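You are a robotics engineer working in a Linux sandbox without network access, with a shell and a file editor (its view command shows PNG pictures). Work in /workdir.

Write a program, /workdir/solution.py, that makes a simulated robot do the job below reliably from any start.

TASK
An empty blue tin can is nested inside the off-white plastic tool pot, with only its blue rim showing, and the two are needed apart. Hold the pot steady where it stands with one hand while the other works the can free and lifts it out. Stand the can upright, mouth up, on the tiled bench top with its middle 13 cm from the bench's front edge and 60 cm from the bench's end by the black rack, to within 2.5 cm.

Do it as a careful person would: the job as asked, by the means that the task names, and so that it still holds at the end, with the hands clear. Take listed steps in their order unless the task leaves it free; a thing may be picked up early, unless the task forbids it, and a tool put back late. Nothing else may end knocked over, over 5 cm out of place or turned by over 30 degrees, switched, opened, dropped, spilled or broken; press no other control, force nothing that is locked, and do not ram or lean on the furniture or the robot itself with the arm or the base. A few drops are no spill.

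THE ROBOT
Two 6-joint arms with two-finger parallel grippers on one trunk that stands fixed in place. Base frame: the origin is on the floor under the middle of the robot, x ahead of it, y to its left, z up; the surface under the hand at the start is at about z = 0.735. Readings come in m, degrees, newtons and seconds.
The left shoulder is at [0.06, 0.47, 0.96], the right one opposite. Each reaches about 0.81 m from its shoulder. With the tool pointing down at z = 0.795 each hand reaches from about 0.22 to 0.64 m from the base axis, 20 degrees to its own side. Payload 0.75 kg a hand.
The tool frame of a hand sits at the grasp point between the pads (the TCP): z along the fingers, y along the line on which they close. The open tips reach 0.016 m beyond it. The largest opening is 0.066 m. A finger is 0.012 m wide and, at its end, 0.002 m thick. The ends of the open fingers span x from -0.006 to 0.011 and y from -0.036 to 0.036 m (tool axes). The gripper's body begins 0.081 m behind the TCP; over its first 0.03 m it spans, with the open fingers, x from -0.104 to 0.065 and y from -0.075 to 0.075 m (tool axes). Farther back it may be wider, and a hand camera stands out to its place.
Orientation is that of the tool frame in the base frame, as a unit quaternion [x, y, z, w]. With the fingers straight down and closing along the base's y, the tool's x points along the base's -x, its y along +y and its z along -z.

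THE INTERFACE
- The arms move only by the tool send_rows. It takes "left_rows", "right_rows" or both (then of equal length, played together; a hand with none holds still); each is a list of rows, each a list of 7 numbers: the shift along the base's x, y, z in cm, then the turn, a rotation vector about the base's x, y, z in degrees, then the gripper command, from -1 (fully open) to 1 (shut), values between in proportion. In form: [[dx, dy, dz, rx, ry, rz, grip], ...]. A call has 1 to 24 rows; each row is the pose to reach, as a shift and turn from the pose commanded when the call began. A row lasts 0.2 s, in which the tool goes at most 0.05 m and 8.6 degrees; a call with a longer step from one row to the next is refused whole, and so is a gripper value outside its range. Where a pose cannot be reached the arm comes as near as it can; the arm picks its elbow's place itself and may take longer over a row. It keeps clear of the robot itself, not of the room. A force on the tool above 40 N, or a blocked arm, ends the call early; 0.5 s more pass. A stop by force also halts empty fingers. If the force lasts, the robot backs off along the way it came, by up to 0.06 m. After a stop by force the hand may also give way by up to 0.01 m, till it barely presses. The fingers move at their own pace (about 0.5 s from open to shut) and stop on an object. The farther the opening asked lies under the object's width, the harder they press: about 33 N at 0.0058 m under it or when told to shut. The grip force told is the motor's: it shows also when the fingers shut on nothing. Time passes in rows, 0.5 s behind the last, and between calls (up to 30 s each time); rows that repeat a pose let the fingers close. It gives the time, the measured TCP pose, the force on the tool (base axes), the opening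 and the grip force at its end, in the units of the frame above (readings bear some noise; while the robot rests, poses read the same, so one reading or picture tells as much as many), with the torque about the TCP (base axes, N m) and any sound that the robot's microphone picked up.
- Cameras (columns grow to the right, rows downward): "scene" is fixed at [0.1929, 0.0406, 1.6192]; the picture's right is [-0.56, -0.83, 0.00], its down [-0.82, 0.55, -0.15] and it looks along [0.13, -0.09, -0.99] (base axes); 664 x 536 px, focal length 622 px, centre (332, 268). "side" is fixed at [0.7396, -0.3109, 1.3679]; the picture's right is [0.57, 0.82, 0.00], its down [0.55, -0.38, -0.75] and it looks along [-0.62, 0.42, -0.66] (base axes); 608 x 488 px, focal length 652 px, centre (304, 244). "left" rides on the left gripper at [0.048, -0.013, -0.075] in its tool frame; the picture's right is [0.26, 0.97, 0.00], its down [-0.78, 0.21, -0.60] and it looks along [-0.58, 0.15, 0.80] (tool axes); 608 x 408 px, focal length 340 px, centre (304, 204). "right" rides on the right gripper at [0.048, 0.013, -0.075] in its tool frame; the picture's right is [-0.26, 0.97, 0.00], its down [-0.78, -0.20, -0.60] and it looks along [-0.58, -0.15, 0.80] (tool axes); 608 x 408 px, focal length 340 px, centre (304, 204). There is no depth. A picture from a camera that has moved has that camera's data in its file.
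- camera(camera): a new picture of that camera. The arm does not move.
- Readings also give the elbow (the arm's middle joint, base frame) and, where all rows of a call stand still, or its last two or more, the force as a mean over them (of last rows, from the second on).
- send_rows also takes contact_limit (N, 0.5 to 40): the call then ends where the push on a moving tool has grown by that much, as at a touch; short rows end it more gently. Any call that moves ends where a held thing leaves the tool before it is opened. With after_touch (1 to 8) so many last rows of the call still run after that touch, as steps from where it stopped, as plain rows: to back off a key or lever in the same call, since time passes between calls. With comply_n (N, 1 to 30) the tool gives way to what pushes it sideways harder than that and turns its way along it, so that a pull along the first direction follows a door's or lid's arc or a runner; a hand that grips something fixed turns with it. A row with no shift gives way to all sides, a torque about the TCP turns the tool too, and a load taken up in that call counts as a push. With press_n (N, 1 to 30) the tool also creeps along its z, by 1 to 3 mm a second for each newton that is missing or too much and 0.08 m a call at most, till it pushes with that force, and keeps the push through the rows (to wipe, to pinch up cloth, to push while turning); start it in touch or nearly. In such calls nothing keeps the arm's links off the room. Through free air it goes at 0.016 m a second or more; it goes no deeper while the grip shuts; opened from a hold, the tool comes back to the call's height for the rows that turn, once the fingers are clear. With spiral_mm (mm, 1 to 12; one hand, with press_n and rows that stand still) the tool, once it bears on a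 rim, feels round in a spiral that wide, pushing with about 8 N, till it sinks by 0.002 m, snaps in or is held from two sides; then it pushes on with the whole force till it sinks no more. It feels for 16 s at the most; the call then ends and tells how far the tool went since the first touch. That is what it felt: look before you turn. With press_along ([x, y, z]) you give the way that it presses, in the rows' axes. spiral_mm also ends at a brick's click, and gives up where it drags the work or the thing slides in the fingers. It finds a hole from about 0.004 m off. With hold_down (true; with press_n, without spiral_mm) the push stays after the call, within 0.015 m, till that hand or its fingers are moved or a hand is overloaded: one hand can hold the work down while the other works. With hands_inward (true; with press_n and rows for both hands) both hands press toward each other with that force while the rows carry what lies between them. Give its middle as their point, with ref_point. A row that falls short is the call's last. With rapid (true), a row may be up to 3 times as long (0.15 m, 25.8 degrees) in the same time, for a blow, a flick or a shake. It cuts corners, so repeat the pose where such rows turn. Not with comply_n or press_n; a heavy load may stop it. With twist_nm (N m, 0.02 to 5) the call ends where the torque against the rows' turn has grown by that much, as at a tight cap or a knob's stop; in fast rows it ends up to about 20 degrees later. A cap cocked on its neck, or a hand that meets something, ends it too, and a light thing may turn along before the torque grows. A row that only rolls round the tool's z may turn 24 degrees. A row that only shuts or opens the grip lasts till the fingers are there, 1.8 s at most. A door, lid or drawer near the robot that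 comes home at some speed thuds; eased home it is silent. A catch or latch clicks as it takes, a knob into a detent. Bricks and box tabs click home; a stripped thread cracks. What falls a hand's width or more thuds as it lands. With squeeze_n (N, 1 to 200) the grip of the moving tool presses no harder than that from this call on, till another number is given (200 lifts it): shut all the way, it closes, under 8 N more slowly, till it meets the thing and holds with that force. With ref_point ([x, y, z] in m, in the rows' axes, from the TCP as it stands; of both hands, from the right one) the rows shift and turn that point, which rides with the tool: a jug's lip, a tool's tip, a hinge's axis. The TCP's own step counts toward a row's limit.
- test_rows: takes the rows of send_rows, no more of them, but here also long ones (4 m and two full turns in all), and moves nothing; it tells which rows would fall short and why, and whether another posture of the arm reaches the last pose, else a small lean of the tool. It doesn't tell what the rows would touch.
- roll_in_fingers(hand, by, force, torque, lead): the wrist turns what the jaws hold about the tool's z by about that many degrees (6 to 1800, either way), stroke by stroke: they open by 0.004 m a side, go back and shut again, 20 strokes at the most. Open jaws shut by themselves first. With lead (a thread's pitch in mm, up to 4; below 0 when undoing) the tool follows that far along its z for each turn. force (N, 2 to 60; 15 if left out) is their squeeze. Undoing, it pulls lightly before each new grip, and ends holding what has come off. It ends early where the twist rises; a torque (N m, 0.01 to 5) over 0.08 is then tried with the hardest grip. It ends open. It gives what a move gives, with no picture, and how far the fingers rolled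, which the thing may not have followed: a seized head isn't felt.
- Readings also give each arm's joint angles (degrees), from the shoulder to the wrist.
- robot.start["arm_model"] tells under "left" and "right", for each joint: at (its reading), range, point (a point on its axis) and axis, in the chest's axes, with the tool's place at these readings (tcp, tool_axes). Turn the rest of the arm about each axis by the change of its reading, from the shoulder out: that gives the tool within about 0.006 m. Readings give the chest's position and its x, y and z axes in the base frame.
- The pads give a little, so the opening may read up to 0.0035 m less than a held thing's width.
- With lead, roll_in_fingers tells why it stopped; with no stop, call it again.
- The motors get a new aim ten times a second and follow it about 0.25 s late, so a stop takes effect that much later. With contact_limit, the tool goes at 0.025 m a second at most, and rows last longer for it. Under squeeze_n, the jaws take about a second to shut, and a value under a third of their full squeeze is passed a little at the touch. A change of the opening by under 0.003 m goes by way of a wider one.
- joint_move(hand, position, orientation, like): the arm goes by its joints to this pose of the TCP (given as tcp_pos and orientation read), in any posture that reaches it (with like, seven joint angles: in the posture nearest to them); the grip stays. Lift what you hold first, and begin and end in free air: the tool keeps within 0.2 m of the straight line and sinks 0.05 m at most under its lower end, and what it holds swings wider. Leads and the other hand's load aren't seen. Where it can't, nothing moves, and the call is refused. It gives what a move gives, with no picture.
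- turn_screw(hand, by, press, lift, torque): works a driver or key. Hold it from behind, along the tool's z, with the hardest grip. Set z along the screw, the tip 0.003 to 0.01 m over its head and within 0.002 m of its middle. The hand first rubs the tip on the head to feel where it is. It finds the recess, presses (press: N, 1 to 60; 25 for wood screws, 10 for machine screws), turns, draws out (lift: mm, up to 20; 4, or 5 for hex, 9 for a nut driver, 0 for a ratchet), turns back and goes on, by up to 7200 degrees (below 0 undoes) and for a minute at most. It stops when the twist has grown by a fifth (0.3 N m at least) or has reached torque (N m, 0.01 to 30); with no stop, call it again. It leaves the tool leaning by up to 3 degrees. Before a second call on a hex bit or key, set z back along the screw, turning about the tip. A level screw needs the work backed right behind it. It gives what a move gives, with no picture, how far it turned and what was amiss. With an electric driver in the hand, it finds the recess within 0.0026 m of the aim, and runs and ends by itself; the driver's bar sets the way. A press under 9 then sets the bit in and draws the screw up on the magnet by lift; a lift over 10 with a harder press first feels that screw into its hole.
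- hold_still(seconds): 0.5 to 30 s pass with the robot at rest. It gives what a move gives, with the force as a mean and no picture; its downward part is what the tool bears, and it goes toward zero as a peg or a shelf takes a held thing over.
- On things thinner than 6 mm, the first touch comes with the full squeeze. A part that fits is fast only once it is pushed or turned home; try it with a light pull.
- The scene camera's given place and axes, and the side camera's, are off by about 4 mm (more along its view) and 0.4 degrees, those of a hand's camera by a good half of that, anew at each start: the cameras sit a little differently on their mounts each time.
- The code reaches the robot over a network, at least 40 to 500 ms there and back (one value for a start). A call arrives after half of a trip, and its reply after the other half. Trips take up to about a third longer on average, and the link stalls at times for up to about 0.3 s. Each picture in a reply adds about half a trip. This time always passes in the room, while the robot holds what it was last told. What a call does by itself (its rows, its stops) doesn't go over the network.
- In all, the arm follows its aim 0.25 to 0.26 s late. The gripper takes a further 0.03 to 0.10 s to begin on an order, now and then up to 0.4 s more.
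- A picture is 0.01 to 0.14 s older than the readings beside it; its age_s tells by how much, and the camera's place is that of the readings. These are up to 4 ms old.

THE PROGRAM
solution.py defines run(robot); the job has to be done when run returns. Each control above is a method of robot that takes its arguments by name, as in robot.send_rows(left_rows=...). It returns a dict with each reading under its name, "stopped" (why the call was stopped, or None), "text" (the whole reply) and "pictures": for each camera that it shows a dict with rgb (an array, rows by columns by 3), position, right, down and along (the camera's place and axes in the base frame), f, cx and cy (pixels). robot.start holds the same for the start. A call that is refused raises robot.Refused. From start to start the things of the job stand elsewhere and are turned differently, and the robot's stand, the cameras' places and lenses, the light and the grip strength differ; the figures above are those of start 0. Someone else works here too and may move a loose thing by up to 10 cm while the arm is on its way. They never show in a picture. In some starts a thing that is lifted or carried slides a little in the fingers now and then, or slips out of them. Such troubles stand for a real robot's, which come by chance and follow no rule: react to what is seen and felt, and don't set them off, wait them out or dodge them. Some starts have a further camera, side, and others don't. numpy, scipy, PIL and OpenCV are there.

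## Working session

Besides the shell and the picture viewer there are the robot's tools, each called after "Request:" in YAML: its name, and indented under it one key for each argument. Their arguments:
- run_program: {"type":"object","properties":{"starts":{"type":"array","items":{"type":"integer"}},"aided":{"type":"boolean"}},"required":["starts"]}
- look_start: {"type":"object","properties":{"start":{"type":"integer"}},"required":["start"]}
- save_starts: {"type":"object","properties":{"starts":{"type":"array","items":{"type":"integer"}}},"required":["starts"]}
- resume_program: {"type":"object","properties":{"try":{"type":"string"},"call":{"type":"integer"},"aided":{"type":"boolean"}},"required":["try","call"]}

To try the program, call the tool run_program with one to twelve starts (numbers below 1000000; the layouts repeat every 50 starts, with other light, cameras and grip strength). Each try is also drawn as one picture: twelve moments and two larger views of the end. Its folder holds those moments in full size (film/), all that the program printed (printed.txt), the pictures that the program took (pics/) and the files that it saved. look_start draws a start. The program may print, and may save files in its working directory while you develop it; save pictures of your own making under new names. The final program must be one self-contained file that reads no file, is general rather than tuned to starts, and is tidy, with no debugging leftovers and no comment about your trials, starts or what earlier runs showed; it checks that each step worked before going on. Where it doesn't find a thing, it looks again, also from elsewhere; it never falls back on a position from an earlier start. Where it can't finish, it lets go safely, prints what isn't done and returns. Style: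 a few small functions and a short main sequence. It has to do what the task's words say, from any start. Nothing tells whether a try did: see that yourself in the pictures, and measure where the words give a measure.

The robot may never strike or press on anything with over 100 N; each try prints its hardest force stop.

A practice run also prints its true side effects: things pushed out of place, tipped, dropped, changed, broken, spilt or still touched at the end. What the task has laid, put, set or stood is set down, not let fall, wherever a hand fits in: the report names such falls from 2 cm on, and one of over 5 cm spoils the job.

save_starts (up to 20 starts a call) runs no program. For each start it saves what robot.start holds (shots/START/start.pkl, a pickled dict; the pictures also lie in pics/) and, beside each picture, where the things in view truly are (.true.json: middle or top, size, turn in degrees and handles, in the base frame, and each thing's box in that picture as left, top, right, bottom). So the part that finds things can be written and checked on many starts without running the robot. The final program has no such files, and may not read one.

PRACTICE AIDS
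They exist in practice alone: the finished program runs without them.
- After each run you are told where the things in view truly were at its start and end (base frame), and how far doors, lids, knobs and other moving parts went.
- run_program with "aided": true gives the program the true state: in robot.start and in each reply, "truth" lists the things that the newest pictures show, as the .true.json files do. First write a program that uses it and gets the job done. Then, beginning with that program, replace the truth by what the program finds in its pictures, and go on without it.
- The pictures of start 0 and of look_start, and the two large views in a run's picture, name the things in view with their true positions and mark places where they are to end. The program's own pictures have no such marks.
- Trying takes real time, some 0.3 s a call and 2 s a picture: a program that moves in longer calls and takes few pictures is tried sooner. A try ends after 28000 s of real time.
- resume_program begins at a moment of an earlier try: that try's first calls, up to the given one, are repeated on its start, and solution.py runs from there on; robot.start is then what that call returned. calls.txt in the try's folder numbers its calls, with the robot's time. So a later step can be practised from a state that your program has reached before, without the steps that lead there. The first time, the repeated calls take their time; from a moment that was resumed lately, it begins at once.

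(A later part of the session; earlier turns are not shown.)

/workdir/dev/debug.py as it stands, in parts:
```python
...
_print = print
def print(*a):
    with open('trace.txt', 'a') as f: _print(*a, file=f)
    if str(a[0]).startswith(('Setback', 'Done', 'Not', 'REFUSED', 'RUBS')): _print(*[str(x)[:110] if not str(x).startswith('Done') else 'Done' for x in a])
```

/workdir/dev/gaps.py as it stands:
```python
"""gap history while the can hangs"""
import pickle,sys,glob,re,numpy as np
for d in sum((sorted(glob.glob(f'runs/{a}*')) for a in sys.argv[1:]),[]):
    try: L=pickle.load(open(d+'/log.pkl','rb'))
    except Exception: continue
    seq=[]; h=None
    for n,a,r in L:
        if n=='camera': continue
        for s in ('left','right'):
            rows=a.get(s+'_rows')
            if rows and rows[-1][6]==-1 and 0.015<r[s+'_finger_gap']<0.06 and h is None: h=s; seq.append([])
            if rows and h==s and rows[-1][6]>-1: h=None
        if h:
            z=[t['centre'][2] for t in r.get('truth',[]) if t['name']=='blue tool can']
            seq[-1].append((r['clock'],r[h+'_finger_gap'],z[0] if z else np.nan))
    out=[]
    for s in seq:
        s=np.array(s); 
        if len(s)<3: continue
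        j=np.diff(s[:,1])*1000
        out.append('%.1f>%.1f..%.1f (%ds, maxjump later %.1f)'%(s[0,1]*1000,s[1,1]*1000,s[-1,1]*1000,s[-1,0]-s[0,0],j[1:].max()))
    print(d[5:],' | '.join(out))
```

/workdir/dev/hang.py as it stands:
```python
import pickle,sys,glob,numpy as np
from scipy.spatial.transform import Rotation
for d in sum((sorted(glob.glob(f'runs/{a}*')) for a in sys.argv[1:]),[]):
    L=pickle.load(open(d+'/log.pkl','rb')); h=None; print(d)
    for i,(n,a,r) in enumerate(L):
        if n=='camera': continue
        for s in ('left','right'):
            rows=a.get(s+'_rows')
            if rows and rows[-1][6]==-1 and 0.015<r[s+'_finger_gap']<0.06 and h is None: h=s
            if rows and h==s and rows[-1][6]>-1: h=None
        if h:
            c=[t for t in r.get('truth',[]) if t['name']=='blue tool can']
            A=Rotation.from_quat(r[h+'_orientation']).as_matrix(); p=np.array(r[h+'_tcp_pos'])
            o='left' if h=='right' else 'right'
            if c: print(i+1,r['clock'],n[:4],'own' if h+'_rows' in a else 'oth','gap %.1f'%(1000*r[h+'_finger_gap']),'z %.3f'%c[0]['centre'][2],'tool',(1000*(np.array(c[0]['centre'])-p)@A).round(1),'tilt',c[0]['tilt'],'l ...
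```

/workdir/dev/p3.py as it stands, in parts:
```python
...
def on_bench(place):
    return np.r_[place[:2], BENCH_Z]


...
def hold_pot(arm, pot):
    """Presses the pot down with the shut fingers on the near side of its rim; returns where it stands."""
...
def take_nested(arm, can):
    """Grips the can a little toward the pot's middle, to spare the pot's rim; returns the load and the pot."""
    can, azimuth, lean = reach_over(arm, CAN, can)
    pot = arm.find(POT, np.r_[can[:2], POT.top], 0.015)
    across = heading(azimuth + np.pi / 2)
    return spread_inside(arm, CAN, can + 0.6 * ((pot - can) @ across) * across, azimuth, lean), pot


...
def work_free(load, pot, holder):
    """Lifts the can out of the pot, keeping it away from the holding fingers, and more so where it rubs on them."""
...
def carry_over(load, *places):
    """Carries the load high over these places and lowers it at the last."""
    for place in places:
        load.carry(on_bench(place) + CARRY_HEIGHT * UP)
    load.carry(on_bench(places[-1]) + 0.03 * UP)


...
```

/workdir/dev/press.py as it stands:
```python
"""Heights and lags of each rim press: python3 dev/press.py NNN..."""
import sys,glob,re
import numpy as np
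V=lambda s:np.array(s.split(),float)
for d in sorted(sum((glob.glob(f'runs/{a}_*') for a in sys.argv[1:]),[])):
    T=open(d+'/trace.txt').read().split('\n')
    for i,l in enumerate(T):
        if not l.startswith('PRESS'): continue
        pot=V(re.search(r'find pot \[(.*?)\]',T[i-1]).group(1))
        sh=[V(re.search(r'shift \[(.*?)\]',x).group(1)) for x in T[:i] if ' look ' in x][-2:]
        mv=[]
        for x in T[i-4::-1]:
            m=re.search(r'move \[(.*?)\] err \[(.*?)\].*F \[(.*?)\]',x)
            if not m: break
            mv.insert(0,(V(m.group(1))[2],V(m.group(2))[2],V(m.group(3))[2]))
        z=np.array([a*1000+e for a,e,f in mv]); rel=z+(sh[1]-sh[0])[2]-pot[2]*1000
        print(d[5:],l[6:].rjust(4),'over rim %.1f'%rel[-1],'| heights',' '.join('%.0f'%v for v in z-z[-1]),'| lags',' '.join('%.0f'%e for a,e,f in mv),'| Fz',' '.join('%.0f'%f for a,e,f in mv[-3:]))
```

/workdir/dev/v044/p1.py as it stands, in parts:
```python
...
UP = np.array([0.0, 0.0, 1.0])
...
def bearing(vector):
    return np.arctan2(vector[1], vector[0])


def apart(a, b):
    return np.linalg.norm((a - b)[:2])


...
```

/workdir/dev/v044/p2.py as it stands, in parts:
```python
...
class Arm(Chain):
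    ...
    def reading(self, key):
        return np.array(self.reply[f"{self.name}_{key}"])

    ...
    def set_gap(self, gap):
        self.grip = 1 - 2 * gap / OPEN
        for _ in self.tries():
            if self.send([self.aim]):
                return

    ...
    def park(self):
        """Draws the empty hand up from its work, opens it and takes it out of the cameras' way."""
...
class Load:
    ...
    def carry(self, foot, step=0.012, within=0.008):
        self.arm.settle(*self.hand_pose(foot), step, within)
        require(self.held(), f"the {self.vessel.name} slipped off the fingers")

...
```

```bash
cd /workdir; python3 dev/gaps.py 045; python3 dev/clear.py 045; python3 dev/press.py 045 | cut -c1-150; python3 dev/hang.py 045_start35 045_start385 045_start135; grep -h STOP runs/045*/trace.txt
```

```text
045_start135 32.6>39.2..39.6 (43s, maxjump later 0.2)
045_start29 27.4>39.9..40.3 (45s, maxjump later 0.4)
045_start303 32.0>33.0..33.8 (18s, maxjump later 0.3) | 27.8>28.5..32.0 (44s, maxjump later 2.2) | 36.2>37.5..50.0 (16s, maxjump later 11.0)
045_start335 35.4>39.0..39.8 (42s, maxjump later 0.3)
045_start338 25.1>30.8..32.1 (44s, maxjump later 0.3)
045_start344 33.1>38.9..39.4 (20s, maxjump later 0.3) | 27.6>37.9..39.4 (46s, maxjump later 1.0) | 31.7>33.8..33.8 (20s, maxjump later 0.0)
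045_start35 33.5>39.0..65.5 (35s, maxjump later 25.2) | 25.0>29.7..31.5 (23s, maxjump later 0.5)
045_start379 33.8>40.1..40.5 (42s, maxjump later 0.2)
045_start385 34.8>39.2..40.0 (45s, maxjump later 0.3)
045_start435 34.2>39.2..39.8 (43s, maxjump later 0.2)
045_start485 35.7>38.9..39.6 (44s, maxjump later 0.2)
045_start495 23.2>29.0..30.2 (19s, maxjump later 0.3) | 27.0>29.3..31.0 (42s, maxjump later 0.7) | 34.3>34.3..34.5 (19s, maxjump later 0.2)
22 045_start338 R [ 61. -97. -79.] az 67 -34 rel 101 lean 23 70 -0.7 1.9
26 045_start335 L [ 48. 101. -84.] az -61 28 rel -89 lean 38 69 3.4 5.6
27 045_start35 L [ 50. 102. -81.] az -62 29 rel -91 lean 35 69 0.4 5.6
28 045_start385 L [ 53. 103. -84.] az -62 30 rel -91 lean 37 70 -0.8 4.3
29 045_start303 R [  45. -104.  -92.] az 53 -33 rel 86 lean 27 69 -3.2 3.
29 045_start485 L [ 60. 104. -85.] az -62 30 rel -92 lean 37 70 0.2 4.4
31 045_start135 L [ 56. 106. -80.] az -62 29 rel -91 lean 37 70 1.7 3.6
31 045_start344 R [  40. -106.  -93.] az 54 -32 rel 86 lean 31 69 -0.7 2.6
33 045_start495 R [  33. -108.  -92.] az 53 -36 rel 89 lean 23 69 1.9 2.2
35 045_start435 L [ 56. 110. -82.] az -62 29 rel -91 lean 37 70 1.1 4.9
51 045_start29 R [104. -86. -50.] az 60 -60 rel 120 lean 37 70 -1.6 4.2
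52 045_start379 R [106. -85. -50.] az 60 -61 rel 120 lean 37 70 -0.5 3.
045_start135  1.5 over rim 7.5 | heights 11 1 0 0 0 | lags 1 -1 2 6 10 | Fz 6 8 10
045_start29 -1.5 over rim 10.9 | heights 5 7 1 0 0 | lags -3 -1 1 4 8 | Fz 6 7 9
045_start303  0.0 over rim 5.6 | heights 12 2 -0 -0 0 | lags 0 -2 0 4 8 | Fz 8 8 10
045_start335 -0.5 over rim 8.2 | heights 11 1 1 0 0 | lags 0 -2 2 6 9 | Fz 6 9 11
045_start338  2.0 over rim 5.6 | heights 13 6 0 0 0 | lags 0 2 -0 4 8 | Fz 6 8 11
045_start338 -1.5 over rim 5.4 | heights 3 9 1 0 0 | lags -9 1 1 4 8 | Fz 6 7 10
045_start344  1.0 over rim 7.2 | heights 15 11 1 2 0 0 | lags 4 0 -2 3 5 9 | Fz -3 5 12
045_start35  1.0 over rim 4.6 | heights 16 7 2 0 0 0 | lags 1 0 -1 1 5 9 | Fz 8 8 11
045_start379 -0.5 over rim 10.9 | heights 6 0 0 0 | lags -0 2 6 9 | Fz 6 6 6
045_start385  3.0 over rim 7.7 | heights 11 4 1 0 0 | lags -1 0 2 5 9 | Fz 7 7 10
045_start385 -4.0 over rim 8.6 | heights 11 7 0 0 0 | lags 0 0 1 5 9 | Fz 7 8 8
045_start385 -1.0 over rim 8.1 | heights 12 9 3 0 0 0 | lags -1 0 2 3 7 11 | Fz 7 7 10
045_start435 -4.5 over rim 11.1 | heights 6 0 -0 0 | lags 1 2 6 10 | Fz 8 10 10
045_start435  0.0 over rim 10.6 | heights 11 10 -0 0 0 | lags -2 1 -1 4 7 | Fz 7 8 9
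045_start485  2.0 over rim 9.3 | heights 8 3 0 0 0 | lags -2 0 2 6 10 | Fz 8 8 11
045_start485 -1.5 over rim 10.5 | heights 10 7 0 0 0 | lags -1 0 1 5 9 | Fz 7 8 10
045_start495  0.5 over rim 8.1 | heights 11 11 7 3 -0 -0 0 | lags 2 2 -3 2 2 6 11 | Fz 6 6 10
runs/045_start35
41 86.9 send own gap 33.5 z 0.794 tool [-33.1   2.5  35.5] tilt 0 lean 34.3 roll -0.5 holder z 0.8671
43 90.9 send own gap 39.0 z 0.797 tool [-32.5   0.8  40.7] tilt 2 lean 37.9 roll -0.4 holder z 0.8682
44 93.3 send own gap 39.3 z 0.822 tool [-32.3   1.1  40. ] tilt 2 lean 37.1 roll 0.3 holder z 0.8674
45 95.2 send own gap 39.3 z 0.837 tool [-31.7   0.4  40.4] tilt 3 lean 38.5 roll -0.7 holder z 0.8674
46 97.2 send own gap 39.3 z 0.867 tool [-31.5   0.9  40.3] tilt 4 lean 39.3 roll -1.0 holder z 0.8674
47 101.1 send own gap 39.3 z 0.956 tool [-31.6   0.4  40. ] tilt 9 lean 44.2 roll -1.3 holder z 0.8674
48 103.3 send oth gap 39.5 z 0.957 tool [-32.2   0.3  39.7] tilt 9 lean 44.2 roll -1.3 holder z 0.8775
49 106.0 send oth gap 40.0 z 0.958 tool [-31.8   1.8  40.1] tilt 9 lean 44.4 roll -1.3 holder z 0.9523
50 107.9 send oth gap 40.0 z 0.958 tool [-32.3   2.1  40.8] tilt 10 lean 44.4 roll -1.3 holder z 0.9525
51 111.4 join oth gap 40.0 z 0.960 tool [-31.8   2.3  40.4] tilt 10 lean 44.6 roll -1.5 holder z 1.0957
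52 114.9 send own gap 40.0 z 0.956 tool [-31.8   3.4  40.3] tilt 4 lean 38.7 roll -0.8 holder z 1.0966
53 119.0 send own gap 40.3 z 0.823 tool [-32.6   1.2  41.9] tilt 4 lean 39.1 roll -0.7 holder z 1.0969
54 122.2 send own gap 65.5 z 0.790 tool [ 31.7 -52.1 138.8] tilt 0 lean 39.6 roll -1.1 holder z 1.0971
69 156.3 send own gap 25.0 z 0.790 tool [-20.8   2.5  34.8] tilt 0 lean 20.9 roll -0.1 holder z 1.0962
71 160.6 send own gap 29.7 z 0.795 tool [-15.6   2.7  40.1] tilt 3 lean 19.4 roll 0.5 holder z 1.0961
72 162.4 send own gap 30.0 z 0.806 tool [-16.    3.1  39.5] tilt 4 lean 19.8 roll 0.1 holder z 1.0962
73 165.9 send own gap 30.2 z 0.822 tool [-15.1   2.7  41.1] tilt 6 lean 21.7 roll -1.0 holder z 1.0961
75 169.5 send own gap 30.5 z 0.805 tool [-14.7   2.9  41.7] tilt 5 lean 20.0 roll -0.9 holder z 1.0961
76 171.2 send own gap 30.5 z 0.802 tool [-13.9   3.   41.3] tilt 5 lean 20.1 roll -0.9 holder z 1.096
77 173.0 send own gap 30.5 z 0.799 tool [-14.4   2.3  40.8] tilt 5 lean 20.5 roll -0.7 holder z 1.096
78 174.6 send own gap 30.7 z 0.793 tool [-14.3   2.4  42. ] tilt 5 lean 20.4 roll -0.6 holder z 1.096
79 176.3 send own gap 30.7 z 0.793 tool [-14.1   2.5  41.3] tilt 5 lean 20.4 roll -0.6 holder z 1.096
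80 178.1 send own gap 31.2 z 0.792 tool [-16.9   2.7  41.1] tilt 4 lean 21.5 roll -1.0 holder z 1.096
81 180.1 send own gap 31.5 z 0.792 tool [-17.2   2.5  41. ] tilt 3 lean 21.6 roll -0.9 holder z 1.0959
runs/045_start385
53 115.0 send own gap 34.8 z 0.794 tool [-34.2   2.6  36.2] tilt 0 lean 35.8 roll -0.8 holder z 0.8668
55 118.8 send own gap 39.2 z 0.798 tool [-32.9   0.5  39.8] tilt 3 lean 37.8 roll -1.1 holder z 0.8674
56 121.3 send own gap 39.2 z 0.830 tool [-32.7   1.   39.3] tilt 2 lean 37.5 roll -0.7 holder z 0.867
57 123.6 send own gap 39.4 z 0.867 tool [-32.5   0.8  39.7] tilt 4 lean 39.5 roll -1.6 holder z 0.867
58 127.1 send own gap 39.4 z 0.955 tool [-32.4   0.1  38.7] tilt 9 lean 43.8 roll -1.7 holder z 0.867
59 129.4 send oth gap 39.4 z 0.956 tool [-32.8   0.4  39. ] tilt 9 lean 44.0 roll -1.7 holder z 0.8791
60 131.8 send oth gap 39.4 z 0.958 tool [-32.4   0.7  38.5] tilt 9 lean 44.1 roll -1.8 holder z 0.9506
61 133.7 send oth gap 39.4 z 0.959 tool [-32.6   0.5  38.6] tilt 9 lean 44.1 roll -1.7 holder z 0.9507
62 137.4 join oth gap 39.4 z 0.960 tool [-32.9   0.6  39.1] tilt 9 lean 44.3 roll -1.8 holder z 1.088
63 140.7 send own gap 39.4 z 0.959 tool [-32.3   1.3  39.9] tilt 6 lean 40.9 roll -1.9 holder z 1.0894
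64 144.8 send own gap 39.4 z 0.825 tool [-33.3  -0.5  40.1] tilt 6 lean 41.0 roll -1.7 holder z 1.0904
65 147.9 send own gap 39.4 z 0.818 tool [-35.3  -2.1  40.7] tilt 6 lean 41.2 roll -1.7 holder z 1.0911
67 151.6 send own gap 39.7 z 0.806 tool [-36.6  -1.7  40.2] tilt 6 lean 41.7 roll -1.7 holder z 1.0918
68 153.3 send own gap 39.7 z 0.801 tool [-37.   -1.7  41. ] tilt 5 lean 41.3 roll -1.7 holder z 1.0921
69 155.2 send own gap 39.7 z 0.797 tool [-37.3  -1.2  40.8] tilt 6 lean 41.4 roll -1.6 holder z 1.0923
70 157.1 send own gap 39.7 z 0.793 tool [-37.5  -1.5  41.2] tilt 6 lean 41.5 roll -1.7 holder z 1.0922
71 158.8 send own gap 39.7 z 0.793 tool [-38.1  -0.7  40.8] tilt 6 lean 41.9 roll -1.7 holder z 1.0924
72 160.9 send own gap 40.0 z 0.793 tool [-39.4  -0.9  40.6] tilt 6 lean 42.6 roll -2.0 holder z 1.0926
runs/045_start135
40 74.8 send own gap 32.6 z 0.794 tool [-34.3   3.2  34.5] tilt 0 lean 35.8 roll -0.8 holder z 0.8672
42 77.8 send own gap 39.2 z 0.797 tool [-33.9   0.6  39.3] tilt 3 lean 39.6 roll -0.4 holder z 0.868
43 80.0 send own gap 39.2 z 0.817 tool [-34.3   0.6  39.5] tilt 1 lean 37.1 roll 0.1 holder z 0.8672
44 81.6 send own gap 39.2 z 0.835 tool [-34.2   0.6  39.6] tilt 2 lean 38.5 roll -0.2 holder z 0.8672
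45 83.5 send own gap 39.2 z 0.868 tool [-34.2   1.1  38.9] tilt 3 lean 40.0 roll -0.7 holder z 0.8672
46 86.7 send own gap 39.2 z 0.951 tool [-33.6   0.9  39.2] tilt 8 lean 44.2 roll -1.1 holder z 0.8672
47 88.7 send oth gap 39.2 z 0.953 tool [-33.8   1.   38.6] tilt 8 lean 44.4 roll -1.2 holder z 0.8782
48 90.9 send oth gap 39.2 z 0.954 tool [-33.6   0.5  39.1] tilt 8 lean 44.5 roll -1.2 holder z 0.9476
49 92.5 send oth gap 39.2 z 0.955 tool [-33.8   0.8  39. ] tilt 8 lean 44.6 roll -1.3 holder z 0.9477
50 95.7 join oth gap 39.2 z 0.957 tool [-34.    0.5  38.7] tilt 8 lean 44.8 roll -1.3 holder z 1.088
51 98.7 send own gap 39.4 z 0.960 tool [-33.3   1.6  39.4] tilt 5 lean 41.5 roll -1.7 holder z 1.09
52 102.3 send own gap 39.4 z 0.826 tool [-34.2  -0.6  40. ] tilt 4 lean 40.8 roll -0.9 holder z 1.0909
53 105.2 send own gap 39.4 z 0.817 tool [-36.9  -1.3  39.8] tilt 4 lean 41.2 roll -0.6 holder z 1.0914
55 108.1 send own gap 39.6 z 0.807 tool [-36.9  -1.5  40.7] tilt 4 lean 40.7 roll -1.1 holder z 1.0921
56 109.5 send own gap 39.6 z 0.801 tool [-37.3  -0.9  40.1] tilt 4 lean 40.8 roll -1.0 holder z 1.0922
57 110.6 send own gap 39.6 z 0.797 tool [-37.7  -1.   40.7] tilt 4 lean 40.9 roll -0.9 holder z 1.0924
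58 112.2 send own gap 39.6 z 0.793 tool [-38.5  -1.4  40.6] tilt 4 lean 41.2 roll -1.2 holder z 1.0926
59 114.0 send own gap 39.8 z 0.792 tool [-38.2  -1.5  40.3] tilt 4 lean 41.0 roll -1.3 holder z 1.0926
60 115.8 send own gap 39.8 z 0.792 tool [-39.9  -0.5  39. ] tilt 3 lean 41.9 roll -1.3 holder z 1.0927
61 118.2 send own gap 39.6 z 0.791 tool [-41.6  -0.2  38.8] tilt 2 lean 42.6 roll -0.9 holder z 1.0929
STOP stopped in row 4 (right hand): the force on the tool passed its limit at 40 N (the reading [ 45.4  49.9   0.   55.7  10.4  51.6 151.7] 0.0308
```

```bash
cd /workdir; grep -l squeeze dev/*.py runs/*/solution.py | head -40; echo; grep -n "squeeze" dev/*.py | head -20; ls runs | cut -c1-3 | uniq -c | tr '\n' ' '; head -30 dev/shallow.py dev/resume_head.py
```

```text
dev/e4.py
dev/e5.py
runs/009_start0/solution.py
runs/010_start0/solution.py

dev/e4.py:20:        L.set_gap(0,squeeze_n=8); L.say('shut'); L.set_gap(0); L.say('shut'); b.call('hold_still',seconds=5); L.say('shut'); L.look(B)
dev/e5.py:20:            L.set_gap(0,squeeze_n=force); L.say('shut %d'%force); b.call('hold_still',seconds=3); L.say('wait')
dev/e5.py:34:        L.set_gap(0,squeeze_n=200); L.say('shut hard'); b.call('hold_still',seconds=3); L.say('wait');b.call('camera',camera='side');R.say('')
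      1 002       1 005       1 006       1 007       1 008       1 009       1 010       4 011       3 012       1 013       6 014       1 015       7 016       4 017       6 018      12 019      12 020      12 021      12 022       1 023       1 024       1 025      12 026      10 027      12 028       1 029       8 030       1 031       1 032       1 033      12 034       8 035      12 036      12 037       8 038      12 039       1 040      12 041      12 042      12 043      12 044      12 045 ==> dev/shallow.py <==

# ---- shallow grip experiment
def take_nested(arm, can, spot):
    can, azimuth, lean = reach_over(arm, CAN, can, spot)
    pot = arm.find(POT, np.r_[can[:2], POT.top], 0.015)
    nudge = (pot - can) * [1, 1, 0] + 0.003 * heading(azimuth)
    depth = -0.008
    for _ in range(3):
        load = spread_inside(arm, CAN._replace(grip_depth=depth), can, azimuth, lean, nudge)
        _print('depth', depth, 'gap', load.gap)
        if load.gap > 0.042: break
        arm.set_gap(0.005); can = can + nudge; nudge = 0 * nudge; depth -= 0.003
    return load, pot
_wf = work_free
def work_free(load, pot, holder):
    _wf(load, pot, holder)
    load.arm.reply = load.arm.robot.hold_still(seconds=30)

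==> dev/resume_head.py <==


# ---- resume support
ARM_MODEL = {'left': {'at': [54.04, 27.68, 0.0, 55.98, 0.14, 97.12, 53.94], 'range': [[-175.0, 175.0], [-104.0, 70.0], [0.0, 0.0], [2.0, 178.0], [-175.0, 175.0], [-105.0, 126.0], [-175.0, 175.0]], 'point': [[0.06, 0.47, -0.0481], [0.06, 0.47, 0.0], [0.06, 0.47, 0.0], [0.1728, 0.3145, 0.238], [0.2895, 0.1536, 0.2601], [0.3479, 0.0732, 0.2711], [0.3469, 0.0742, 0.1664]], 'axis': [[0.0, 0.0, -1.0], [0.8094, 0.5872, 0.0], [0.0, 0.0, 0.0], [0.8094, 0.5872, 0.0], [-0.5836, 0.8045, -0.1103], [0.8096, 0.587, -0.0024], [0.0099, -0.0097, 0.9999]], 'slides': [False, False, False, False, False, False, False], 'tcp': [0.346, 0.0751, 0.0714], 'tool_axes': [[-1.0, 0.0011, 0.0091], [0.0012, 1.0, 0.0097], [-0.0091, 0.0097, -0.9999]]}, 'right': {'at': [43.12, 18.95, 0.0, 85.2, 0.06, 76.5, 43.03], 'range': [[-175.0, 175.0], [-104.0, 70.0], [0.0, 0.0], [2.0, 178.0], [-175.0, 175.0], [-105.0, 126.0], [-175.0, 175.0]], 'point': [[0.06, -0.47, -0.048], [0.06, -0.47, 0.0], [0.06, -0.47, 0.0], [0.1722, -0.3649, 0.2644], [0.3138, -0.2324, 0.2155], [0.3846, -0.1661, 0.191], [0.3836, -0.1668, 0.0863]], 'axis': [[0.0, 0.0, 1.0], [-0.6835, 0.7299, 0.0], [0.0, 0.0, 0.0], [-0.6835, 0.7299, 0.0], [0.7078, 0.6628, -0.2446], [-0.6834, 0.7301, 0.0009], [-0.009, -0.0072, -0.9999]], 'slides': [False, False, False, False, False, False, False], 'tcp': [0.3828, -0.1675, -0.0087], 'tool_axes': [[-1.0, -0.0006, 0.0082], [-0.0006, 1.0, -0.0072], [-0.0082, -0.0072, -0.9999]]}}
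def resumed(robot):
    robot = Spy(robot)
    r = robot.hold_still(seconds=0.5)
    robot.start = dict(r, arm_model=ARM_MODEL, pictures={"scene": None})
    return robot
```

```bash
cd /workdir; python3 - <<'E'
import pickle
L=pickle.load(open('runs/045_start35/log.pkl','rb'))
for i in list(range(37,55)):
    n,a,r=L[i]
    print(i+1,n,r.get('clock'),r.get('left_finger_gap'),r.get('left_gripper_force'),r.get('sound'), (r.get('stopped') or '')[:80])
print(L[53][2]['text'][:1500])
E
sed -n 36,44p runs/045_start35/calls.txt; sed -n 45,75p runs/045_start35/trace.txt | cut -c1-220
```

```text
38 send_rows 76.1 0.0055 0.1 None 
39 send_rows 78.2 0.0055 0.1 None 
40 send_rows 80.6 0.0055 0.1 None 
41 send_rows 86.9 0.0335 0.2 None 
42 camera None None None None 
43 send_rows 90.9 0.039 0.0 None 
44 send_rows 93.3 0.0393 0.1 None 
45 send_rows 95.2 0.0393 0.0 None 
46 send_rows 97.2 0.0393 0.0 None 
47 send_rows 101.1 0.0393 0.1 None 
48 send_rows 103.3 0.0395 0.0 None 
49 send_rows 106.0 0.04 0.0 None 
50 send_rows 107.9 0.04 0.0 None 
51 joint_move 111.4 0.04 0.0 None 
52 send_rows 114.9 0.04 0.0 None 
53 send_rows 119.0 0.0403 0.0 None 
54 send_rows 122.2 0.0655 0.1 None 
55 send_rows 123.7 0.0103 0.1 None 
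clock: 122.2
left_tcp_pos: [0.3861, 0.1117, 0.8757]
left_orientation: [0.816, -0.468, 0.299, 0.16]
left_wrist_force: [9.0, -8.1, -7.2]
left_mean force: [11.31, -9.29, -5.65]
left_torque: [-0.05, -0.08, 0.11]
left_finger_gap: 0.0655
left_gripper_force: 0.1
left_joint angles: [44.0, 15.8, 0.0, 116.8, 46.4, 12.3, 121.7]
left_elbow: [0.1601, 0.373, 1.232]
right_tcp_pos: [0.3366, -0.4697, 1.0971]
right_orientation: [0.708, 0.706, 0.006, 0.009]
right_wrist_force: [-5.2, 0.2, -2.5]
right_mean force: [-4.69, -0.04, -2.83]
right_torque: [-0.07, -0.09, -0.01]
right_finger_gap: 0.066
right_gripper_force: 0.0
right_joint angles: [0.2, -16.1, 0.0, 100.0, -0.1, 94.9, 90.2]
right_elbow: [0.0341, -0.4701, 1.2652]
left joints allow a turn about the tool's z of: [300.0, -50.0]
chest position: [0.0001, 0.0002, 0.9599]
chest axes: [[1.0, 0.0, 0.0], [0.0, 1.0, 0.0], [0.0, 0.0, 1.0]]
36 71.1 s camera
37 73.2 s camera
38 76.1 s send_rows
39 78.2 s send_rows
40 80.6 s send_rows
41 86.9 s send_rows
42 87.2 s camera
43 90.9 s send_rows
44 93.3 s send_rows
     mouth 0.031 [0.5556 0.0207 0.8458] score 0.92
 34 t66 L find can [0.5556 0.0207 0.8458] score 0.92 moved [-1.4 -4.  -0.7]
 35 t71 L move [0.5537 0.0243 0.9071] err [-2.1 -2.2 -5.6] [ 0.2  0.3 -0.3] F [-22.5  18.1  -1.9] gap 0.066 | pot [0.558, 0.021, 0.798] y-46.0 t0; can [0.561, 0.017, 0.794] y-46.0 t0;
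 36 t71 L look True q 1.00 24222 twist [-2.  -0.3  1.3] shift [-6.9  2.6 11.8]
     mouth 0.031 [0.5551 0.0207 0.848 ] score 0.97
 36 t71 L find can [0.5551 0.0207 0.848 ] score 0.97 moved [-0.5 -0.1  2.1]
 37 t71 L look True q 1.00 24241 twist [-2.  -0.4  1.4] shift [-7.1  2.4 11.8]
     mouth 0.0435 [0.5516 0.0243 0.861 ] score 0.83
 37 t71 L find pot [0.5516 0.0243 0.861 ] score 0.83 moved [-3.5  3.6  1. ]
 38 t76 L set_gap 0.005 at [0.5508 0.0201 0.9014] F [-18.8  14.8  -1.2] gap 0.0055 | pot [0.558, 0.021, 0.798] y-46.0 t0; can [0.561, 0.018, 0.794] y-46.0 t0;
 39 t78 L move [0.5567 0.0159 0.8733] err [ 0.2 -0.   3.3] [-0.2  0.1  0.1] F [-3.9  3.3  4.6] gap 0.0055 | pot [0.558, 0.021, 0.798] y-46.0 t0; can [0.561, 0.018, 0.794] y-46.0 t0;
 40 t81 L move [0.5603 0.0091 0.8423] err [1.4 0.9 0.4] [-0.2  0.2  0.3] F [-11.6  11.4   5.6] gap 0.0055 | pot [0.558, 0.021, 0.798] y-46.0 t0; can [0.561, 0.018, 0.794] y-46.0 t0;
 41 t87 L set_gap 0.066 at [0.5641 0.0089 0.8538] F [ 9.8 -7.5  9. ] gap 0.0335 | pot [0.562, 0.017, 0.798] y-49.0 t0; can [0.566, 0.012, 0.794] y-49.0 t0;
 42 t87 L look True q 1.00 20303 twist [-2.3 -0.3  1.1] shift [-6.7  3.7 10.5]
     mouth 0.031 [0.5601 0.016  0.8473] score 0.56
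     held [ 1.6 -5.3  0.7]
     drift 2.1
 43 t91 L move [0.5572 0.0262 0.8685] err [-4.2 -4.  -8.9] [ 0.4  0.6 -0.6] F [ 22.7 -19.6  -3.2] gap 0.039 | pot [0.56, 0.021, 0.799] y-47.0 t3; can [0.559, 0.019, 0.797] y-50.0 t2;
     drift 4.1
 44 t93 L move [0.5549 0.0307 0.8997] err [ -2.7   3.1 -15.8] [ 0.8  1.6 -0.1] F [ 22.3 -19.5  -8.8] gap 0.0393 | pot [0.559, 0.023, 0.798] y-43.0 t1; can [0.557, 0.031, 0.822] y-50.0 t2;
RUBS 0.016259799918688422
 45 t95 L move [0.5572 0.0326 0.8998] err [-0.3  1.2 -1. ] [0.3 0.2 0.7] F [  0.   -1.7 -11.1] gap 0.0393 | pot [0.559, 0.024, 0.798] y-43.0 t1; can [0.564, 0.03, 0.837] y-49.0 t3;
     drift 1.9
 46 t97 L move [0.5559 0.0351 0.9297] err [-0.1  0.6 -1. ] [ 0.4 -0.1  0.1] F [  2.7  -5.3 -12.2] gap 0.0393 | pot [0.559, 0.024, 0.798] y-43.0 t1; can [0.563, 0.031, 0.867] y-50.0 t4;
     drift 1.9
 47 t101 L move [0.5498 0.0463 1.0133] err [3.3 1.7 3.9] [-0.1 -0.6  0.2] F [ 15.1 -11.8  -5.3] gap 0.0393 | pot [0.559, 0.024, 0.798] y-43.0 t1; can [0.563, 0.04, 0.956] y-50.0 t9;
 48 t103 R move [0.5091 0.0021 0.8781] err [-0.4  0.9 -1.6] [-0.1 -0.2 -0.1] F [  9.8  12.  -10.4] gap 0.0 | pot [0.56, 0.024, 0.798] y-43.0 t0; can [0.563, 0.041, 0.957] y-50.0 t9;
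 49 t106 R move [ 0.46   -0.0247  0.9478] err [ 0.5 -0.   3.5] [0.3 0.2 0.3] F [11.1 11.5 -6.2] gap 0.0 | pot [0.56, 0.024, 0.798] y-43.0 t0; can [0.562, 0.04, 0.958] y-50.0 t9;
 50 t108 R set_gap 0.066 at [ 0.4603 -0.0244  0.9515] F [ 0.  -1.2  0.5] gap 0.066 | pot [0.56, 0.024, 0.798] y-43.0 t0; can [0.562, 0.04, 0.958] y-50.0 t10;
 51 t111 R jump [ 0.3401 -0.4698  1.0899] err [-4.4  0.   5.8] q [  0.2 -16.3   0.  100.4  -0.2  94.7  90.1] lean 0
 52 t115 L move [0.4429 0.0862 1.0149] err [-2.5  1.1  3. ] [-0.1  0.1  0. ] F [ 16.3 -12.7  -1. ] gap 0.04 | pot [0.56, 0.024, 0.798] y-43.0 t0; can [0.445, 0.082, 0.956] y-46.0 t4;
```

```bash
cd /workdir; cat > dev/creep.py <<'E'

# ---- creep experiment
import os
VARIANT = 'ABC'[os.urandom(1)[0] % 3]
class Finished(BaseException): pass
def move_can_out(taker, holder, pot, can, spot):
    held = hold_pot(holder, pot)
    load, pot = take_nested(taker, can + held - pot)
    if VARIANT == 'B':
        taker.reply = taker.robot.send_rows(**{taker.name + '_rows': [[0, 0, 0, 0, 0, 0, -1]] * 2, 'squeeze_n': 10})
    work_free(load, pot, holder)
    if VARIANT == 'C':
        taker.set_gap(float(taker.reading('finger_gap')) + 0.002)
    holder.park()
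    load.azimuth = bearing(spot - taker.shoulder) - taker.side * np.radians(10)
    clear = pot + (spot - pot) * min(1, 0.115 / apart(spot, pot))
    gaps = [float(taker.reading('finger_gap'))]
    try:
        carry_over(load, clear)
        for k in range(14):
            gaps.append(float(taker.reading('finger_gap')))
            load.carry(on_bench(spot if k % 2 == 0 else clear) + 0.022 * UP)
            taker.reply = taker.robot.hold_still(seconds=2)
    except Setback as e:
        gaps.append(float(taker.reading('finger_gap')))
    z = [t['centre'][2] for t in taker.robot.truth if t['name'] == 'blue tool can']
    _print(VARIANT, 'grip', round(float(load.gap) * 1000, 1), ' '.join('%.1f' % (g * 1000) for g in gaps), z)
    raise Finished
_run2 = run
def run(robot):
    try: _run2(robot)
    except Finished: pass
E
cat dev/p1.py dev/p2.py dev/p3.py dev/debug.py dev/creep.py > solution.py; python3 -c "import solution"
```

```text
(no output)
```

Request:
run_program:
  starts: [35,85,135,185,235,285,335,385,435,485,535,585]
  aided: true

```text
start 35: the program ran to its end; ended at 146 s after 62 calls; force stops 0; side effects: none; picture: runs/046_start35/film.png
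truly, at the start (base frame, m): white tool pot middle [0.557, 0.02, 0.798], turned -45.0 degrees; blue tool can middle [0.561, 0.016, 0.794], turned -45.0 degrees; tiled bench top top [0.849, -0.354, 0.735], turned -45.0 degrees; green carrier bag middle [0.616, 0.244, 0.762]; brown scrap board middle [0.615, 0.276, 0.746], turned -70.0 degrees; yellow scrap board middle [0.686, 0.231, 0.758], turned -13.0 degrees; key scrap board middle [0.686, 0.198, 0.746], turned -35.0 degrees
truly, at the end (base frame, m): white tool pot middle [0.562, 0.026, 0.798], turned -39.0 degrees; blue tool can middle [0.469, 0.047, 0.79], turned -38.0 degrees; green carrier bag middle [0.616, 0.244, 0.762]; brown scrap board middle [0.615, 0.276, 0.746], turned -70.0 degrees; key scrap board middle [0.686, 0.198, 0.746], turned -35.0 degrees; yellow scrap board middle [0.686, 0.231, 0.758], turned -13.0 degrees
B grip 32.8 39.3 39.8 40.0 40.0 40.3 40.3 66.0 [0.79]

start 85: the program ran to its end; ended at 162 s after 77 calls; force stops 0; side effects: none; picture: runs/046_start85/film.png
truly, at the start (base frame, m): white tool pot middle [0.557, 0.02, 0.798], turned -45.0 degrees; blue tool can middle [0.561, 0.016, 0.794], turned -45.0 degrees; tiled bench top top [0.849, -0.353, 0.735], turned -45.0 degrees; green carrier bag middle [0.616, 0.244, 0.762]; brown scrap board middle [0.615, 0.276, 0.746], turned -70.0 degrees; yellow scrap board middle [0.686, 0.231, 0.758], turned -13.0 degrees; key scrap board middle [0.686, 0.198, 0.746], turned -35.0 degrees
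truly, at the end (base frame, m): white tool pot middle [0.561, 0.023, 0.798], turned -40.0 degrees; blue tool can middle [0.418, 0.08, 0.79], turned -76.0 degrees; green carrier bag middle [0.616, 0.244, 0.762]; brown scrap board middle [0.615, 0.276, 0.746], turned -70.0 degrees; key scrap board middle [0.686, 0.198, 0.746], turned -35.0 degrees; yellow scrap board middle [0.686, 0.231, 0.758], turned -13.0 degrees
truly, parts that move: long nose pliers handle turns from 0 (shut) to 32 (open) degrees: 0 at the start, 0 to 0 on the way, 0 at the end
B grip 34.7 39.2 39.2 39.2 39.5 39.9 39.9 39.9 39.9 39.9 39.9 65.8 65.8 [0.79]

start 135: the program ran to its end; ended at 188 s after 81 calls; force stops 0; side effects: none; picture: runs/046_start135/film.png
truly, at the start (base frame, m): white tool pot middle [0.557, 0.02, 0.798], turned -45.0 degrees; blue tool can middle [0.561, 0.016, 0.794], turned -45.0 degrees; tiled bench top top [0.849, -0.354, 0.735], turned -45.0 degrees; green carrier bag middle [0.616, 0.244, 0.762]; brown scrap board middle [0.615, 0.276, 0.746], turned -70.0 degrees; yellow scrap board middle [0.686, 0.231, 0.758], turned -13.0 degrees; key scrap board middle [0.686, 0.198, 0.746], turned -35.0 degrees
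truly, at the end (base frame, m): white tool pot middle [0.563, 0.024, 0.798], turned -43.0 degrees; blue tool can middle [0.473, 0.072, 0.79], turned -32.0 degrees; tiled bench top top [0.849, -0.354, 0.735], turned -45.0 degrees; green carrier bag middle [0.616, 0.244, 0.762]; brown scrap board middle [0.615, 0.276, 0.746], turned -70.0 degrees; key scrap board middle [0.686, 0.198, 0.746], turned -35.0 degrees; yellow scrap board middle [0.686, 0.231, 0.758], turned -13.0 degrees; cooker more key middle [0.78, 0.379, 0.895], slid to -0.0 (shut 0.0, open 0.001)
truly, parts that move: long nose pliers handle turns from 0 (shut) to 32 (open) degrees: 0 at the start, 0 to 0 on the way, 0 at the end; cooker power key slides from 0 (shut) to 2 (open) mm: -0 at the start, -0 to -0 on the way, -0 at the end; cooker more key slides from 0 (shut) to 1 (open) mm: -0 at the start, -0 to -0 on the way, -0 at the end; cooker fry key slides from 0 (shut) to 1 (open) mm: -0 at the start, -0 to -0 on the way, -0 at the end; cooker timer key slides from 0 (shut) to 1 (open) mm: -0 at the start, -0 to -0 on the way, -0 at the end
RUBS 0.017654258043662385
C grip 32.8 39.2 39.2 39.2 39.6 39.6 39.6 39.6 39.6 39.6 39.6 39.6 39.6 39.6 40.8 40.8 [0.79]

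start 185: the program ran to its end; ended at 124 s after 59 calls; force stops 0; side effects: tool can tipped; tool can was dropped, not set down; picture: runs/046_start185/film.png
truly, at the start (base frame, m): white tool pot middle [0.557, 0.02, 0.798], turned -45.0 degrees; blue tool can middle [0.561, 0.016, 0.794], turned -45.0 degrees; tiled bench top top [0.849, -0.354, 0.735], turned -45.0 degrees; green carrier bag middle [0.616, 0.244, 0.762]; brown scrap board middle [0.615, 0.276, 0.746], turned -70.0 degrees; yellow scrap board middle [0.686, 0.231, 0.758], turned -13.0 degrees; key scrap board middle [0.686, 0.198, 0.746], turned -35.0 degrees; stored circuit board middle [0.745, 0.401, 0.755], turned -48.0 degrees; stored circuit board middle [0.783, 0.43, 0.818], turned -42.0 degrees
truly, at the end (base frame, m): white tool pot middle [0.566, 0.024, 0.798], turned -41.0 degrees; blue tool can middle [0.77, -0.272, 0.769], turned -147.0 degrees; green carrier bag middle [0.616, 0.244, 0.762]; brown scrap board middle [0.615, 0.276, 0.746], turned -70.0 degrees; key scrap board middle [0.686, 0.198, 0.746], turned -35.0 degrees; yellow scrap board middle [0.686, 0.231, 0.758], turned -13.0 degrees
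RUBS 0.020230732352510494
B grip 35.9 40.3 65.6 [0.769]

start 235: the program ran to its end; ended at 128 s after 61 calls; force stops 0; side effects: tool can tipped; picture: runs/046_start235/film.png
truly, at the start (base frame, m): white tool pot middle [0.557, 0.02, 0.798], turned -45.0 degrees; blue tool can middle [0.561, 0.016, 0.794], turned -45.0 degrees; tiled bench top top [0.849, -0.354, 0.735], turned -45.0 degrees; green carrier bag middle [0.616, 0.244, 0.762]
truly, at the end (base frame, m): white tool pot middle [0.564, 0.023, 0.798], turned -42.0 degrees; blue tool can middle [0.426, -0.023, 0.769], turned 36.0 degrees; tiled bench top top [0.849, -0.354, 0.735], turned -45.0 degrees; green carrier bag middle [0.616, 0.244, 0.762]; brown scrap board middle [0.615, 0.276, 0.746], turned -70.0 degrees; key scrap board middle [0.686, 0.198, 0.746], turned -35.0 degrees; yellow scrap board middle [0.686, 0.231, 0.758], turned -13.0 degrees
truly, parts that move: long nose pliers handle turns from 0 (shut) to 32 (open) degrees: 0 at the start, 0 to 0 on the way, 0 at the end; cooker power key slides from 0 (shut) to 2 (open) mm: -0 at the start, -0 to -0 on the way, -0 at the end
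B grip 34.7 39.4 39.7 40.0 40.0 40.0 66.0 [0.769]

start 285: the program ran to its end; ended at 188 s after 80 calls; force stops 0; side effects: none; picture: runs/046_start285/film.png
truly, at the start (base frame, m): white tool pot middle [0.557, 0.02, 0.798], turned -45.0 degrees; blue tool can middle [0.561, 0.016, 0.794], turned -45.0 degrees; tiled bench top top [0.849, -0.353, 0.735], turned -45.0 degrees; green carrier bag middle [0.616, 0.244, 0.762]; brown scrap board middle [0.615, 0.276, 0.746], turned -70.0 degrees; yellow scrap board middle [0.686, 0.231, 0.758], turned -13.0 degrees; key scrap board middle [0.686, 0.198, 0.746], turned -35.0 degrees; cooker less key middle [0.763, 0.397, 0.895], slid to -0.0 (shut 0.0, open 0.001); cooker more key middle [0.78, 0.38, 0.895], slid to -0.0 (shut 0.0, open 0.001); cooker timer key middle [0.782, 0.402, 0.895], slid to -0.0 (shut 0.0, open 0.001); cooker rice key middle [0.797, 0.363, 0.895], slid to -0.0 (shut 0.0, open 0.001)
truly, at the end (base frame, m): white tool pot middle [0.56, 0.023, 0.798], turned -39.0 degrees; blue tool can middle [0.397, 0.104, 0.79], turned -40.0 degrees; tiled bench top top [0.849, -0.353, 0.735], turned -45.0 degrees; green carrier bag middle [0.616, 0.244, 0.762]; brown scrap board middle [0.615, 0.276, 0.746], turned -70.0 degrees; key scrap board middle [0.686, 0.198, 0.746], turned -35.0 degrees; yellow scrap board middle [0.686, 0.231, 0.758], turned -13.0 degrees; cooker less key middle [0.763, 0.397, 0.895], slid to -0.0 (shut 0.0, open 0.001); cooker more key middle [0.78, 0.38, 0.895], slid to -0.0 (shut 0.0, open 0.001)
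truly, parts that move: cooker less key slides from 0 (shut) to 1 (open) mm: -0 at the start, -0 to -0 on the way, -0 at the end; cooker more key slides from 0 (shut) to 1 (open) mm: -0 at the start, -0 to -0 on the way, -0 at the end; cooker timer key slides from 0 (shut) to 1 (open) mm: -0 at the start, -0 to -0 on the way, -0 at the end; cooker rice key slides from 0 (shut) to 1 (open) mm: -0 at the start, -0 to -0 on the way, -0 at the end; long nose pliers handle turns from 0 (shut) to 32 (open) degrees: 0 at the start, 0 to 0 on the way, 0 at the end; cooker milk key slides from 0 (shut) to 1 (open) mm: -0 at the start, -0 to -0 on the way, -0 at the end; cooker fry key slides from 0 (shut) to 1 (open) mm: -0 at the start, -0 to -0 on the way, -0 at the end; cooker soup key slides from 0 (shut) to 1 (open) mm: -0 at the start, -0 to -0 on the way, -0 at the end
C grip 35.4 39.1 39.3 39.3 39.3 39.3 39.6 39.6 39.8 39.8 39.8 39.8 39.8 41.9 41.9 41.9 [0.79]

start 335: the program ran to its end; ended at 142 s after 65 calls; force stops 0; side effects: none; picture: runs/046_start335/film.png
truly, at the start (base frame, m): white tool pot middle [0.557, 0.02, 0.798], turned -45.0 degrees; blue tool can middle [0.561, 0.016, 0.794], turned -45.0 degrees; tiled bench top top [0.849, -0.354, 0.735], turned -45.0 degrees; green carrier bag middle [0.616, 0.244, 0.762]; brown scrap board middle [0.615, 0.276, 0.746], turned -70.0 degrees; yellow scrap board middle [0.686, 0.231, 0.758], turned -13.0 degrees; key scrap board middle [0.686, 0.198, 0.746], turned -35.0 degrees; stored circuit board middle [0.745, 0.401, 0.755], turned -48.0 degrees
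truly, at the end (base frame, m): white tool pot middle [0.56, 0.023, 0.798], turned -44.0 degrees; blue tool can middle [0.45, 0.008, 0.79], turned -72.0 degrees; green carrier bag middle [0.616, 0.244, 0.762]; brown scrap board middle [0.615, 0.276, 0.746], turned -70.0 degrees; key scrap board middle [0.686, 0.198, 0.746], turned -35.0 degrees; yellow scrap board middle [0.686, 0.231, 0.758], turned -13.0 degrees
RUBS 0.015019030984011028
A grip 33.8 39.3 39.5 39.5 39.5 39.8 40.0 40.3 40.3 66.0 [0.79]

start 385: the program ran to its end; ended at 223 s after 86 calls; force stops 0; side effects: tool can tipped; picture: runs/046_start385/film.png
truly, at the start (base frame, m): white tool pot middle [0.557, 0.02, 0.798], turned -45.0 degrees; blue tool can middle [0.561, 0.016, 0.794], turned -45.0 degrees; tiled bench top top [0.849, -0.354, 0.735], turned -45.0 degrees; green carrier bag middle [0.616, 0.244, 0.762]; brown scrap board middle [0.615, 0.276, 0.746], turned -70.0 degrees; yellow scrap board middle [0.686, 0.231, 0.758], turned -13.0 degrees; key scrap board middle [0.686, 0.198, 0.746], turned -35.0 degrees; cooker less key middle [0.763, 0.397, 0.895], slid to -0.0 (shut 0.0, open 0.001); cooker more key middle [0.78, 0.379, 0.895], slid to -0.0 (shut 0.0, open 0.001); cooker rice key middle [0.797, 0.362, 0.895], slid to -0.0 (shut 0.0, open 0.001); cooker timer key middle [0.782, 0.401, 0.895], slid to -0.0 (shut 0.0, open 0.001); cooker soup key middle [0.799, 0.384, 0.895], slid to -0.0 (shut 0.0, open 0.001); stored circuit board middle [0.745, 0.401, 0.755], turned -48.0 degrees
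truly, at the end (base frame, m): white tool pot middle [0.56, 0.023, 0.798], turned -39.0 degrees; blue tool can middle [0.44, 0.027, 0.769], turned -148.0 degrees; green carrier bag middle [0.616, 0.244, 0.762]; brown scrap board middle [0.615, 0.276, 0.746], turned -70.0 degrees; key scrap board middle [0.686, 0.198, 0.746], turned -35.0 degrees; yellow scrap board middle [0.686, 0.231, 0.758], turned -13.0 degrees; cooker less key middle [0.763, 0.397, 0.895], slid to -0.0 (shut 0.0, open 0.001); cooker more key middle [0.78, 0.379, 0.895], slid to -0.0 (shut 0.0, open 0.001); cooker rice key middle [0.797, 0.362, 0.895], slid to -0.0 (shut 0.0, open 0.001)
truly, parts that move: cooker less key slides from 0 (shut) to 1 (open) mm: -0 at the start, -0 to -0 on the way, -0 at the end; cooker more key slides from 0 (shut) to 1 (open) mm: -0 at the start, -0 to -0 on the way, -0 at the end; cooker rice key slides from 0 (shut) to 1 (open) mm: -0 at the start, -0 to -0 on the way, -0 at the end; cooker timer key slides from 0 (shut) to 1 (open) mm: -0 at the start, -0 to -0 on the way, -0 at the end; cooker soup key slides from 0 (shut) to 1 (open) mm: -0 at the start, -0 to -0 on the way, -0 at the end
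C grip 35.1 39.2 39.4 39.4 39.7 40.0 40.0 40.0 40.0 40.0 41.8 41.8 41.8 41.8 41.8 41.8 [0.769]

start 435: the program ran to its end; ended at 142 s after 66 calls; force stops 0; side effects: none; picture: runs/046_start435/film.png
truly, at the start (base frame, m): white tool pot middle [0.557, 0.02, 0.798], turned -45.0 degrees; blue tool can middle [0.561, 0.016, 0.794], turned -45.0 degrees; tiled bench top top [0.849, -0.354, 0.735], turned -45.0 degrees; green carrier bag middle [0.616, 0.244, 0.762]; brown scrap board middle [0.615, 0.276, 0.746], turned -70.0 degrees
truly, at the end (base frame, m): white tool pot middle [0.567, 0.023, 0.798], turned -35.0 degrees; blue tool can middle [0.492, 0.048, 0.79], turned -38.0 degrees; green carrier bag middle [0.616, 0.244, 0.762]; brown scrap board middle [0.615, 0.276, 0.746], turned -70.0 degrees; key scrap board middle [0.686, 0.198, 0.746], turned -35.0 degrees; yellow scrap board middle [0.686, 0.231, 0.758], turned -13.0 degrees
truly, parts that move: long nose pliers handle turns from 0 (shut) to 32 (open) degrees: 0 at the start, 0 to 0 on the way, 0 at the end
RUBS 0.016074212380440156
A grip 34.8 39.2 39.8 40.0 40.0 40.0 66.0 66.0 [0.79]

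start 485: the program ran to its end; ended at 162 s after 71 calls; force stops 0; side effects: none; picture: runs/046_start485/film.png
truly, at the start (base frame, m): white tool pot middle [0.557, 0.02, 0.798], turned -45.0 degrees; blue tool can middle [0.561, 0.016, 0.794], turned -45.0 degrees; tiled bench top top [0.849, -0.353, 0.735], turned -45.0 degrees; green carrier bag middle [0.616, 0.244, 0.762]; brown scrap board middle [0.615, 0.276, 0.746], turned -70.0 degrees; yellow scrap board middle [0.686, 0.231, 0.758], turned -13.0 degrees; key scrap board middle [0.686, 0.198, 0.746], turned -35.0 degrees
truly, at the end (base frame, m): white tool pot middle [0.557, 0.024, 0.798], turned -44.0 degrees; blue tool can middle [0.451, 0.061, 0.79], turned -41.0 degrees; green carrier bag middle [0.616, 0.244, 0.762]; brown scrap board middle [0.615, 0.276, 0.746], turned -70.0 degrees; key scrap board middle [0.686, 0.198, 0.746], turned -35.0 degrees; yellow scrap board middle [0.686, 0.231, 0.758], turned -13.0 degrees
truly, parts that move: long nose pliers handle turns from 0 (shut) to 32 (open) degrees: 0 at the start, 0 to 0 on the way, 0 at the end
B grip 35.0 39.3 39.4 39.4 39.9 39.9 39.9 40.1 40.1 65.8 [0.79]

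start 535: the program ran to its end; ended at 154 s after 67 calls; force stops 0; side effects: none; picture: runs/046_start535/film.png
truly, at the start (base frame, m): white tool pot middle [0.557, 0.02, 0.798], turned -45.0 degrees; blue tool can middle [0.561, 0.016, 0.794], turned -45.0 degrees; green carrier bag middle [0.616, 0.244, 0.762]; brown scrap board middle [0.615, 0.276, 0.746], turned -70.0 degrees; yellow scrap board middle [0.686, 0.231, 0.758], turned -13.0 degrees; key scrap board middle [0.686, 0.198, 0.746], turned -35.0 degrees
truly, at the end (base frame, m): white tool pot middle [0.568, 0.025, 0.798], turned -36.0 degrees; blue tool can middle [0.494, 0.057, 0.79], turned -25.0 degrees; green carrier bag middle [0.616, 0.244, 0.762]; brown scrap board middle [0.615, 0.276, 0.746], turned -70.0 degrees; key scrap board middle [0.686, 0.198, 0.746], turned -35.0 degrees; yellow scrap board middle [0.686, 0.231, 0.758], turned -13.0 degrees
A grip 34.7 39.3 39.3 39.3 39.3 39.9 39.9 39.9 39.9 39.9 66.0 66.0 [0.79]

start 585: the program ran to its end; ended at 203 s after 89 calls; force stops 0; side effects: none; picture: runs/046_start585/film.png
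truly, at the start (base frame, m): white tool pot middle [0.557, 0.02, 0.798], turned -45.0 degrees; blue tool can middle [0.561, 0.016, 0.794], turned -45.0 degrees; tiled bench top top [0.849, -0.354, 0.735], turned -45.0 degrees; green carrier bag middle [0.616, 0.244, 0.762]; brown scrap board middle [0.615, 0.276, 0.746], turned -70.0 degrees
truly, at the end (base frame, m): white tool pot middle [0.564, 0.026, 0.798], turned -49.0 degrees; blue tool can middle [0.461, 0.068, 0.79], turned -45.0 degrees; green carrier bag middle [0.616, 0.244, 0.762]; brown scrap board middle [0.615, 0.276, 0.746], turned -70.0 degrees; key scrap board middle [0.686, 0.198, 0.746], turned -35.0 degrees; yellow scrap board middle [0.686, 0.231, 0.758], turned -13.0 degrees
truly, parts that move: long nose pliers handle turns from 0 (shut) to 32 (open) degrees: 0 at the start, 0 to 0 on the way, 0 at the end
C grip 34.6 39.1 39.1 39.1 39.1 39.5 39.5 39.5 39.9 39.9 39.9 39.9 40.7 40.7 40.7 40.7 [0.79]
```

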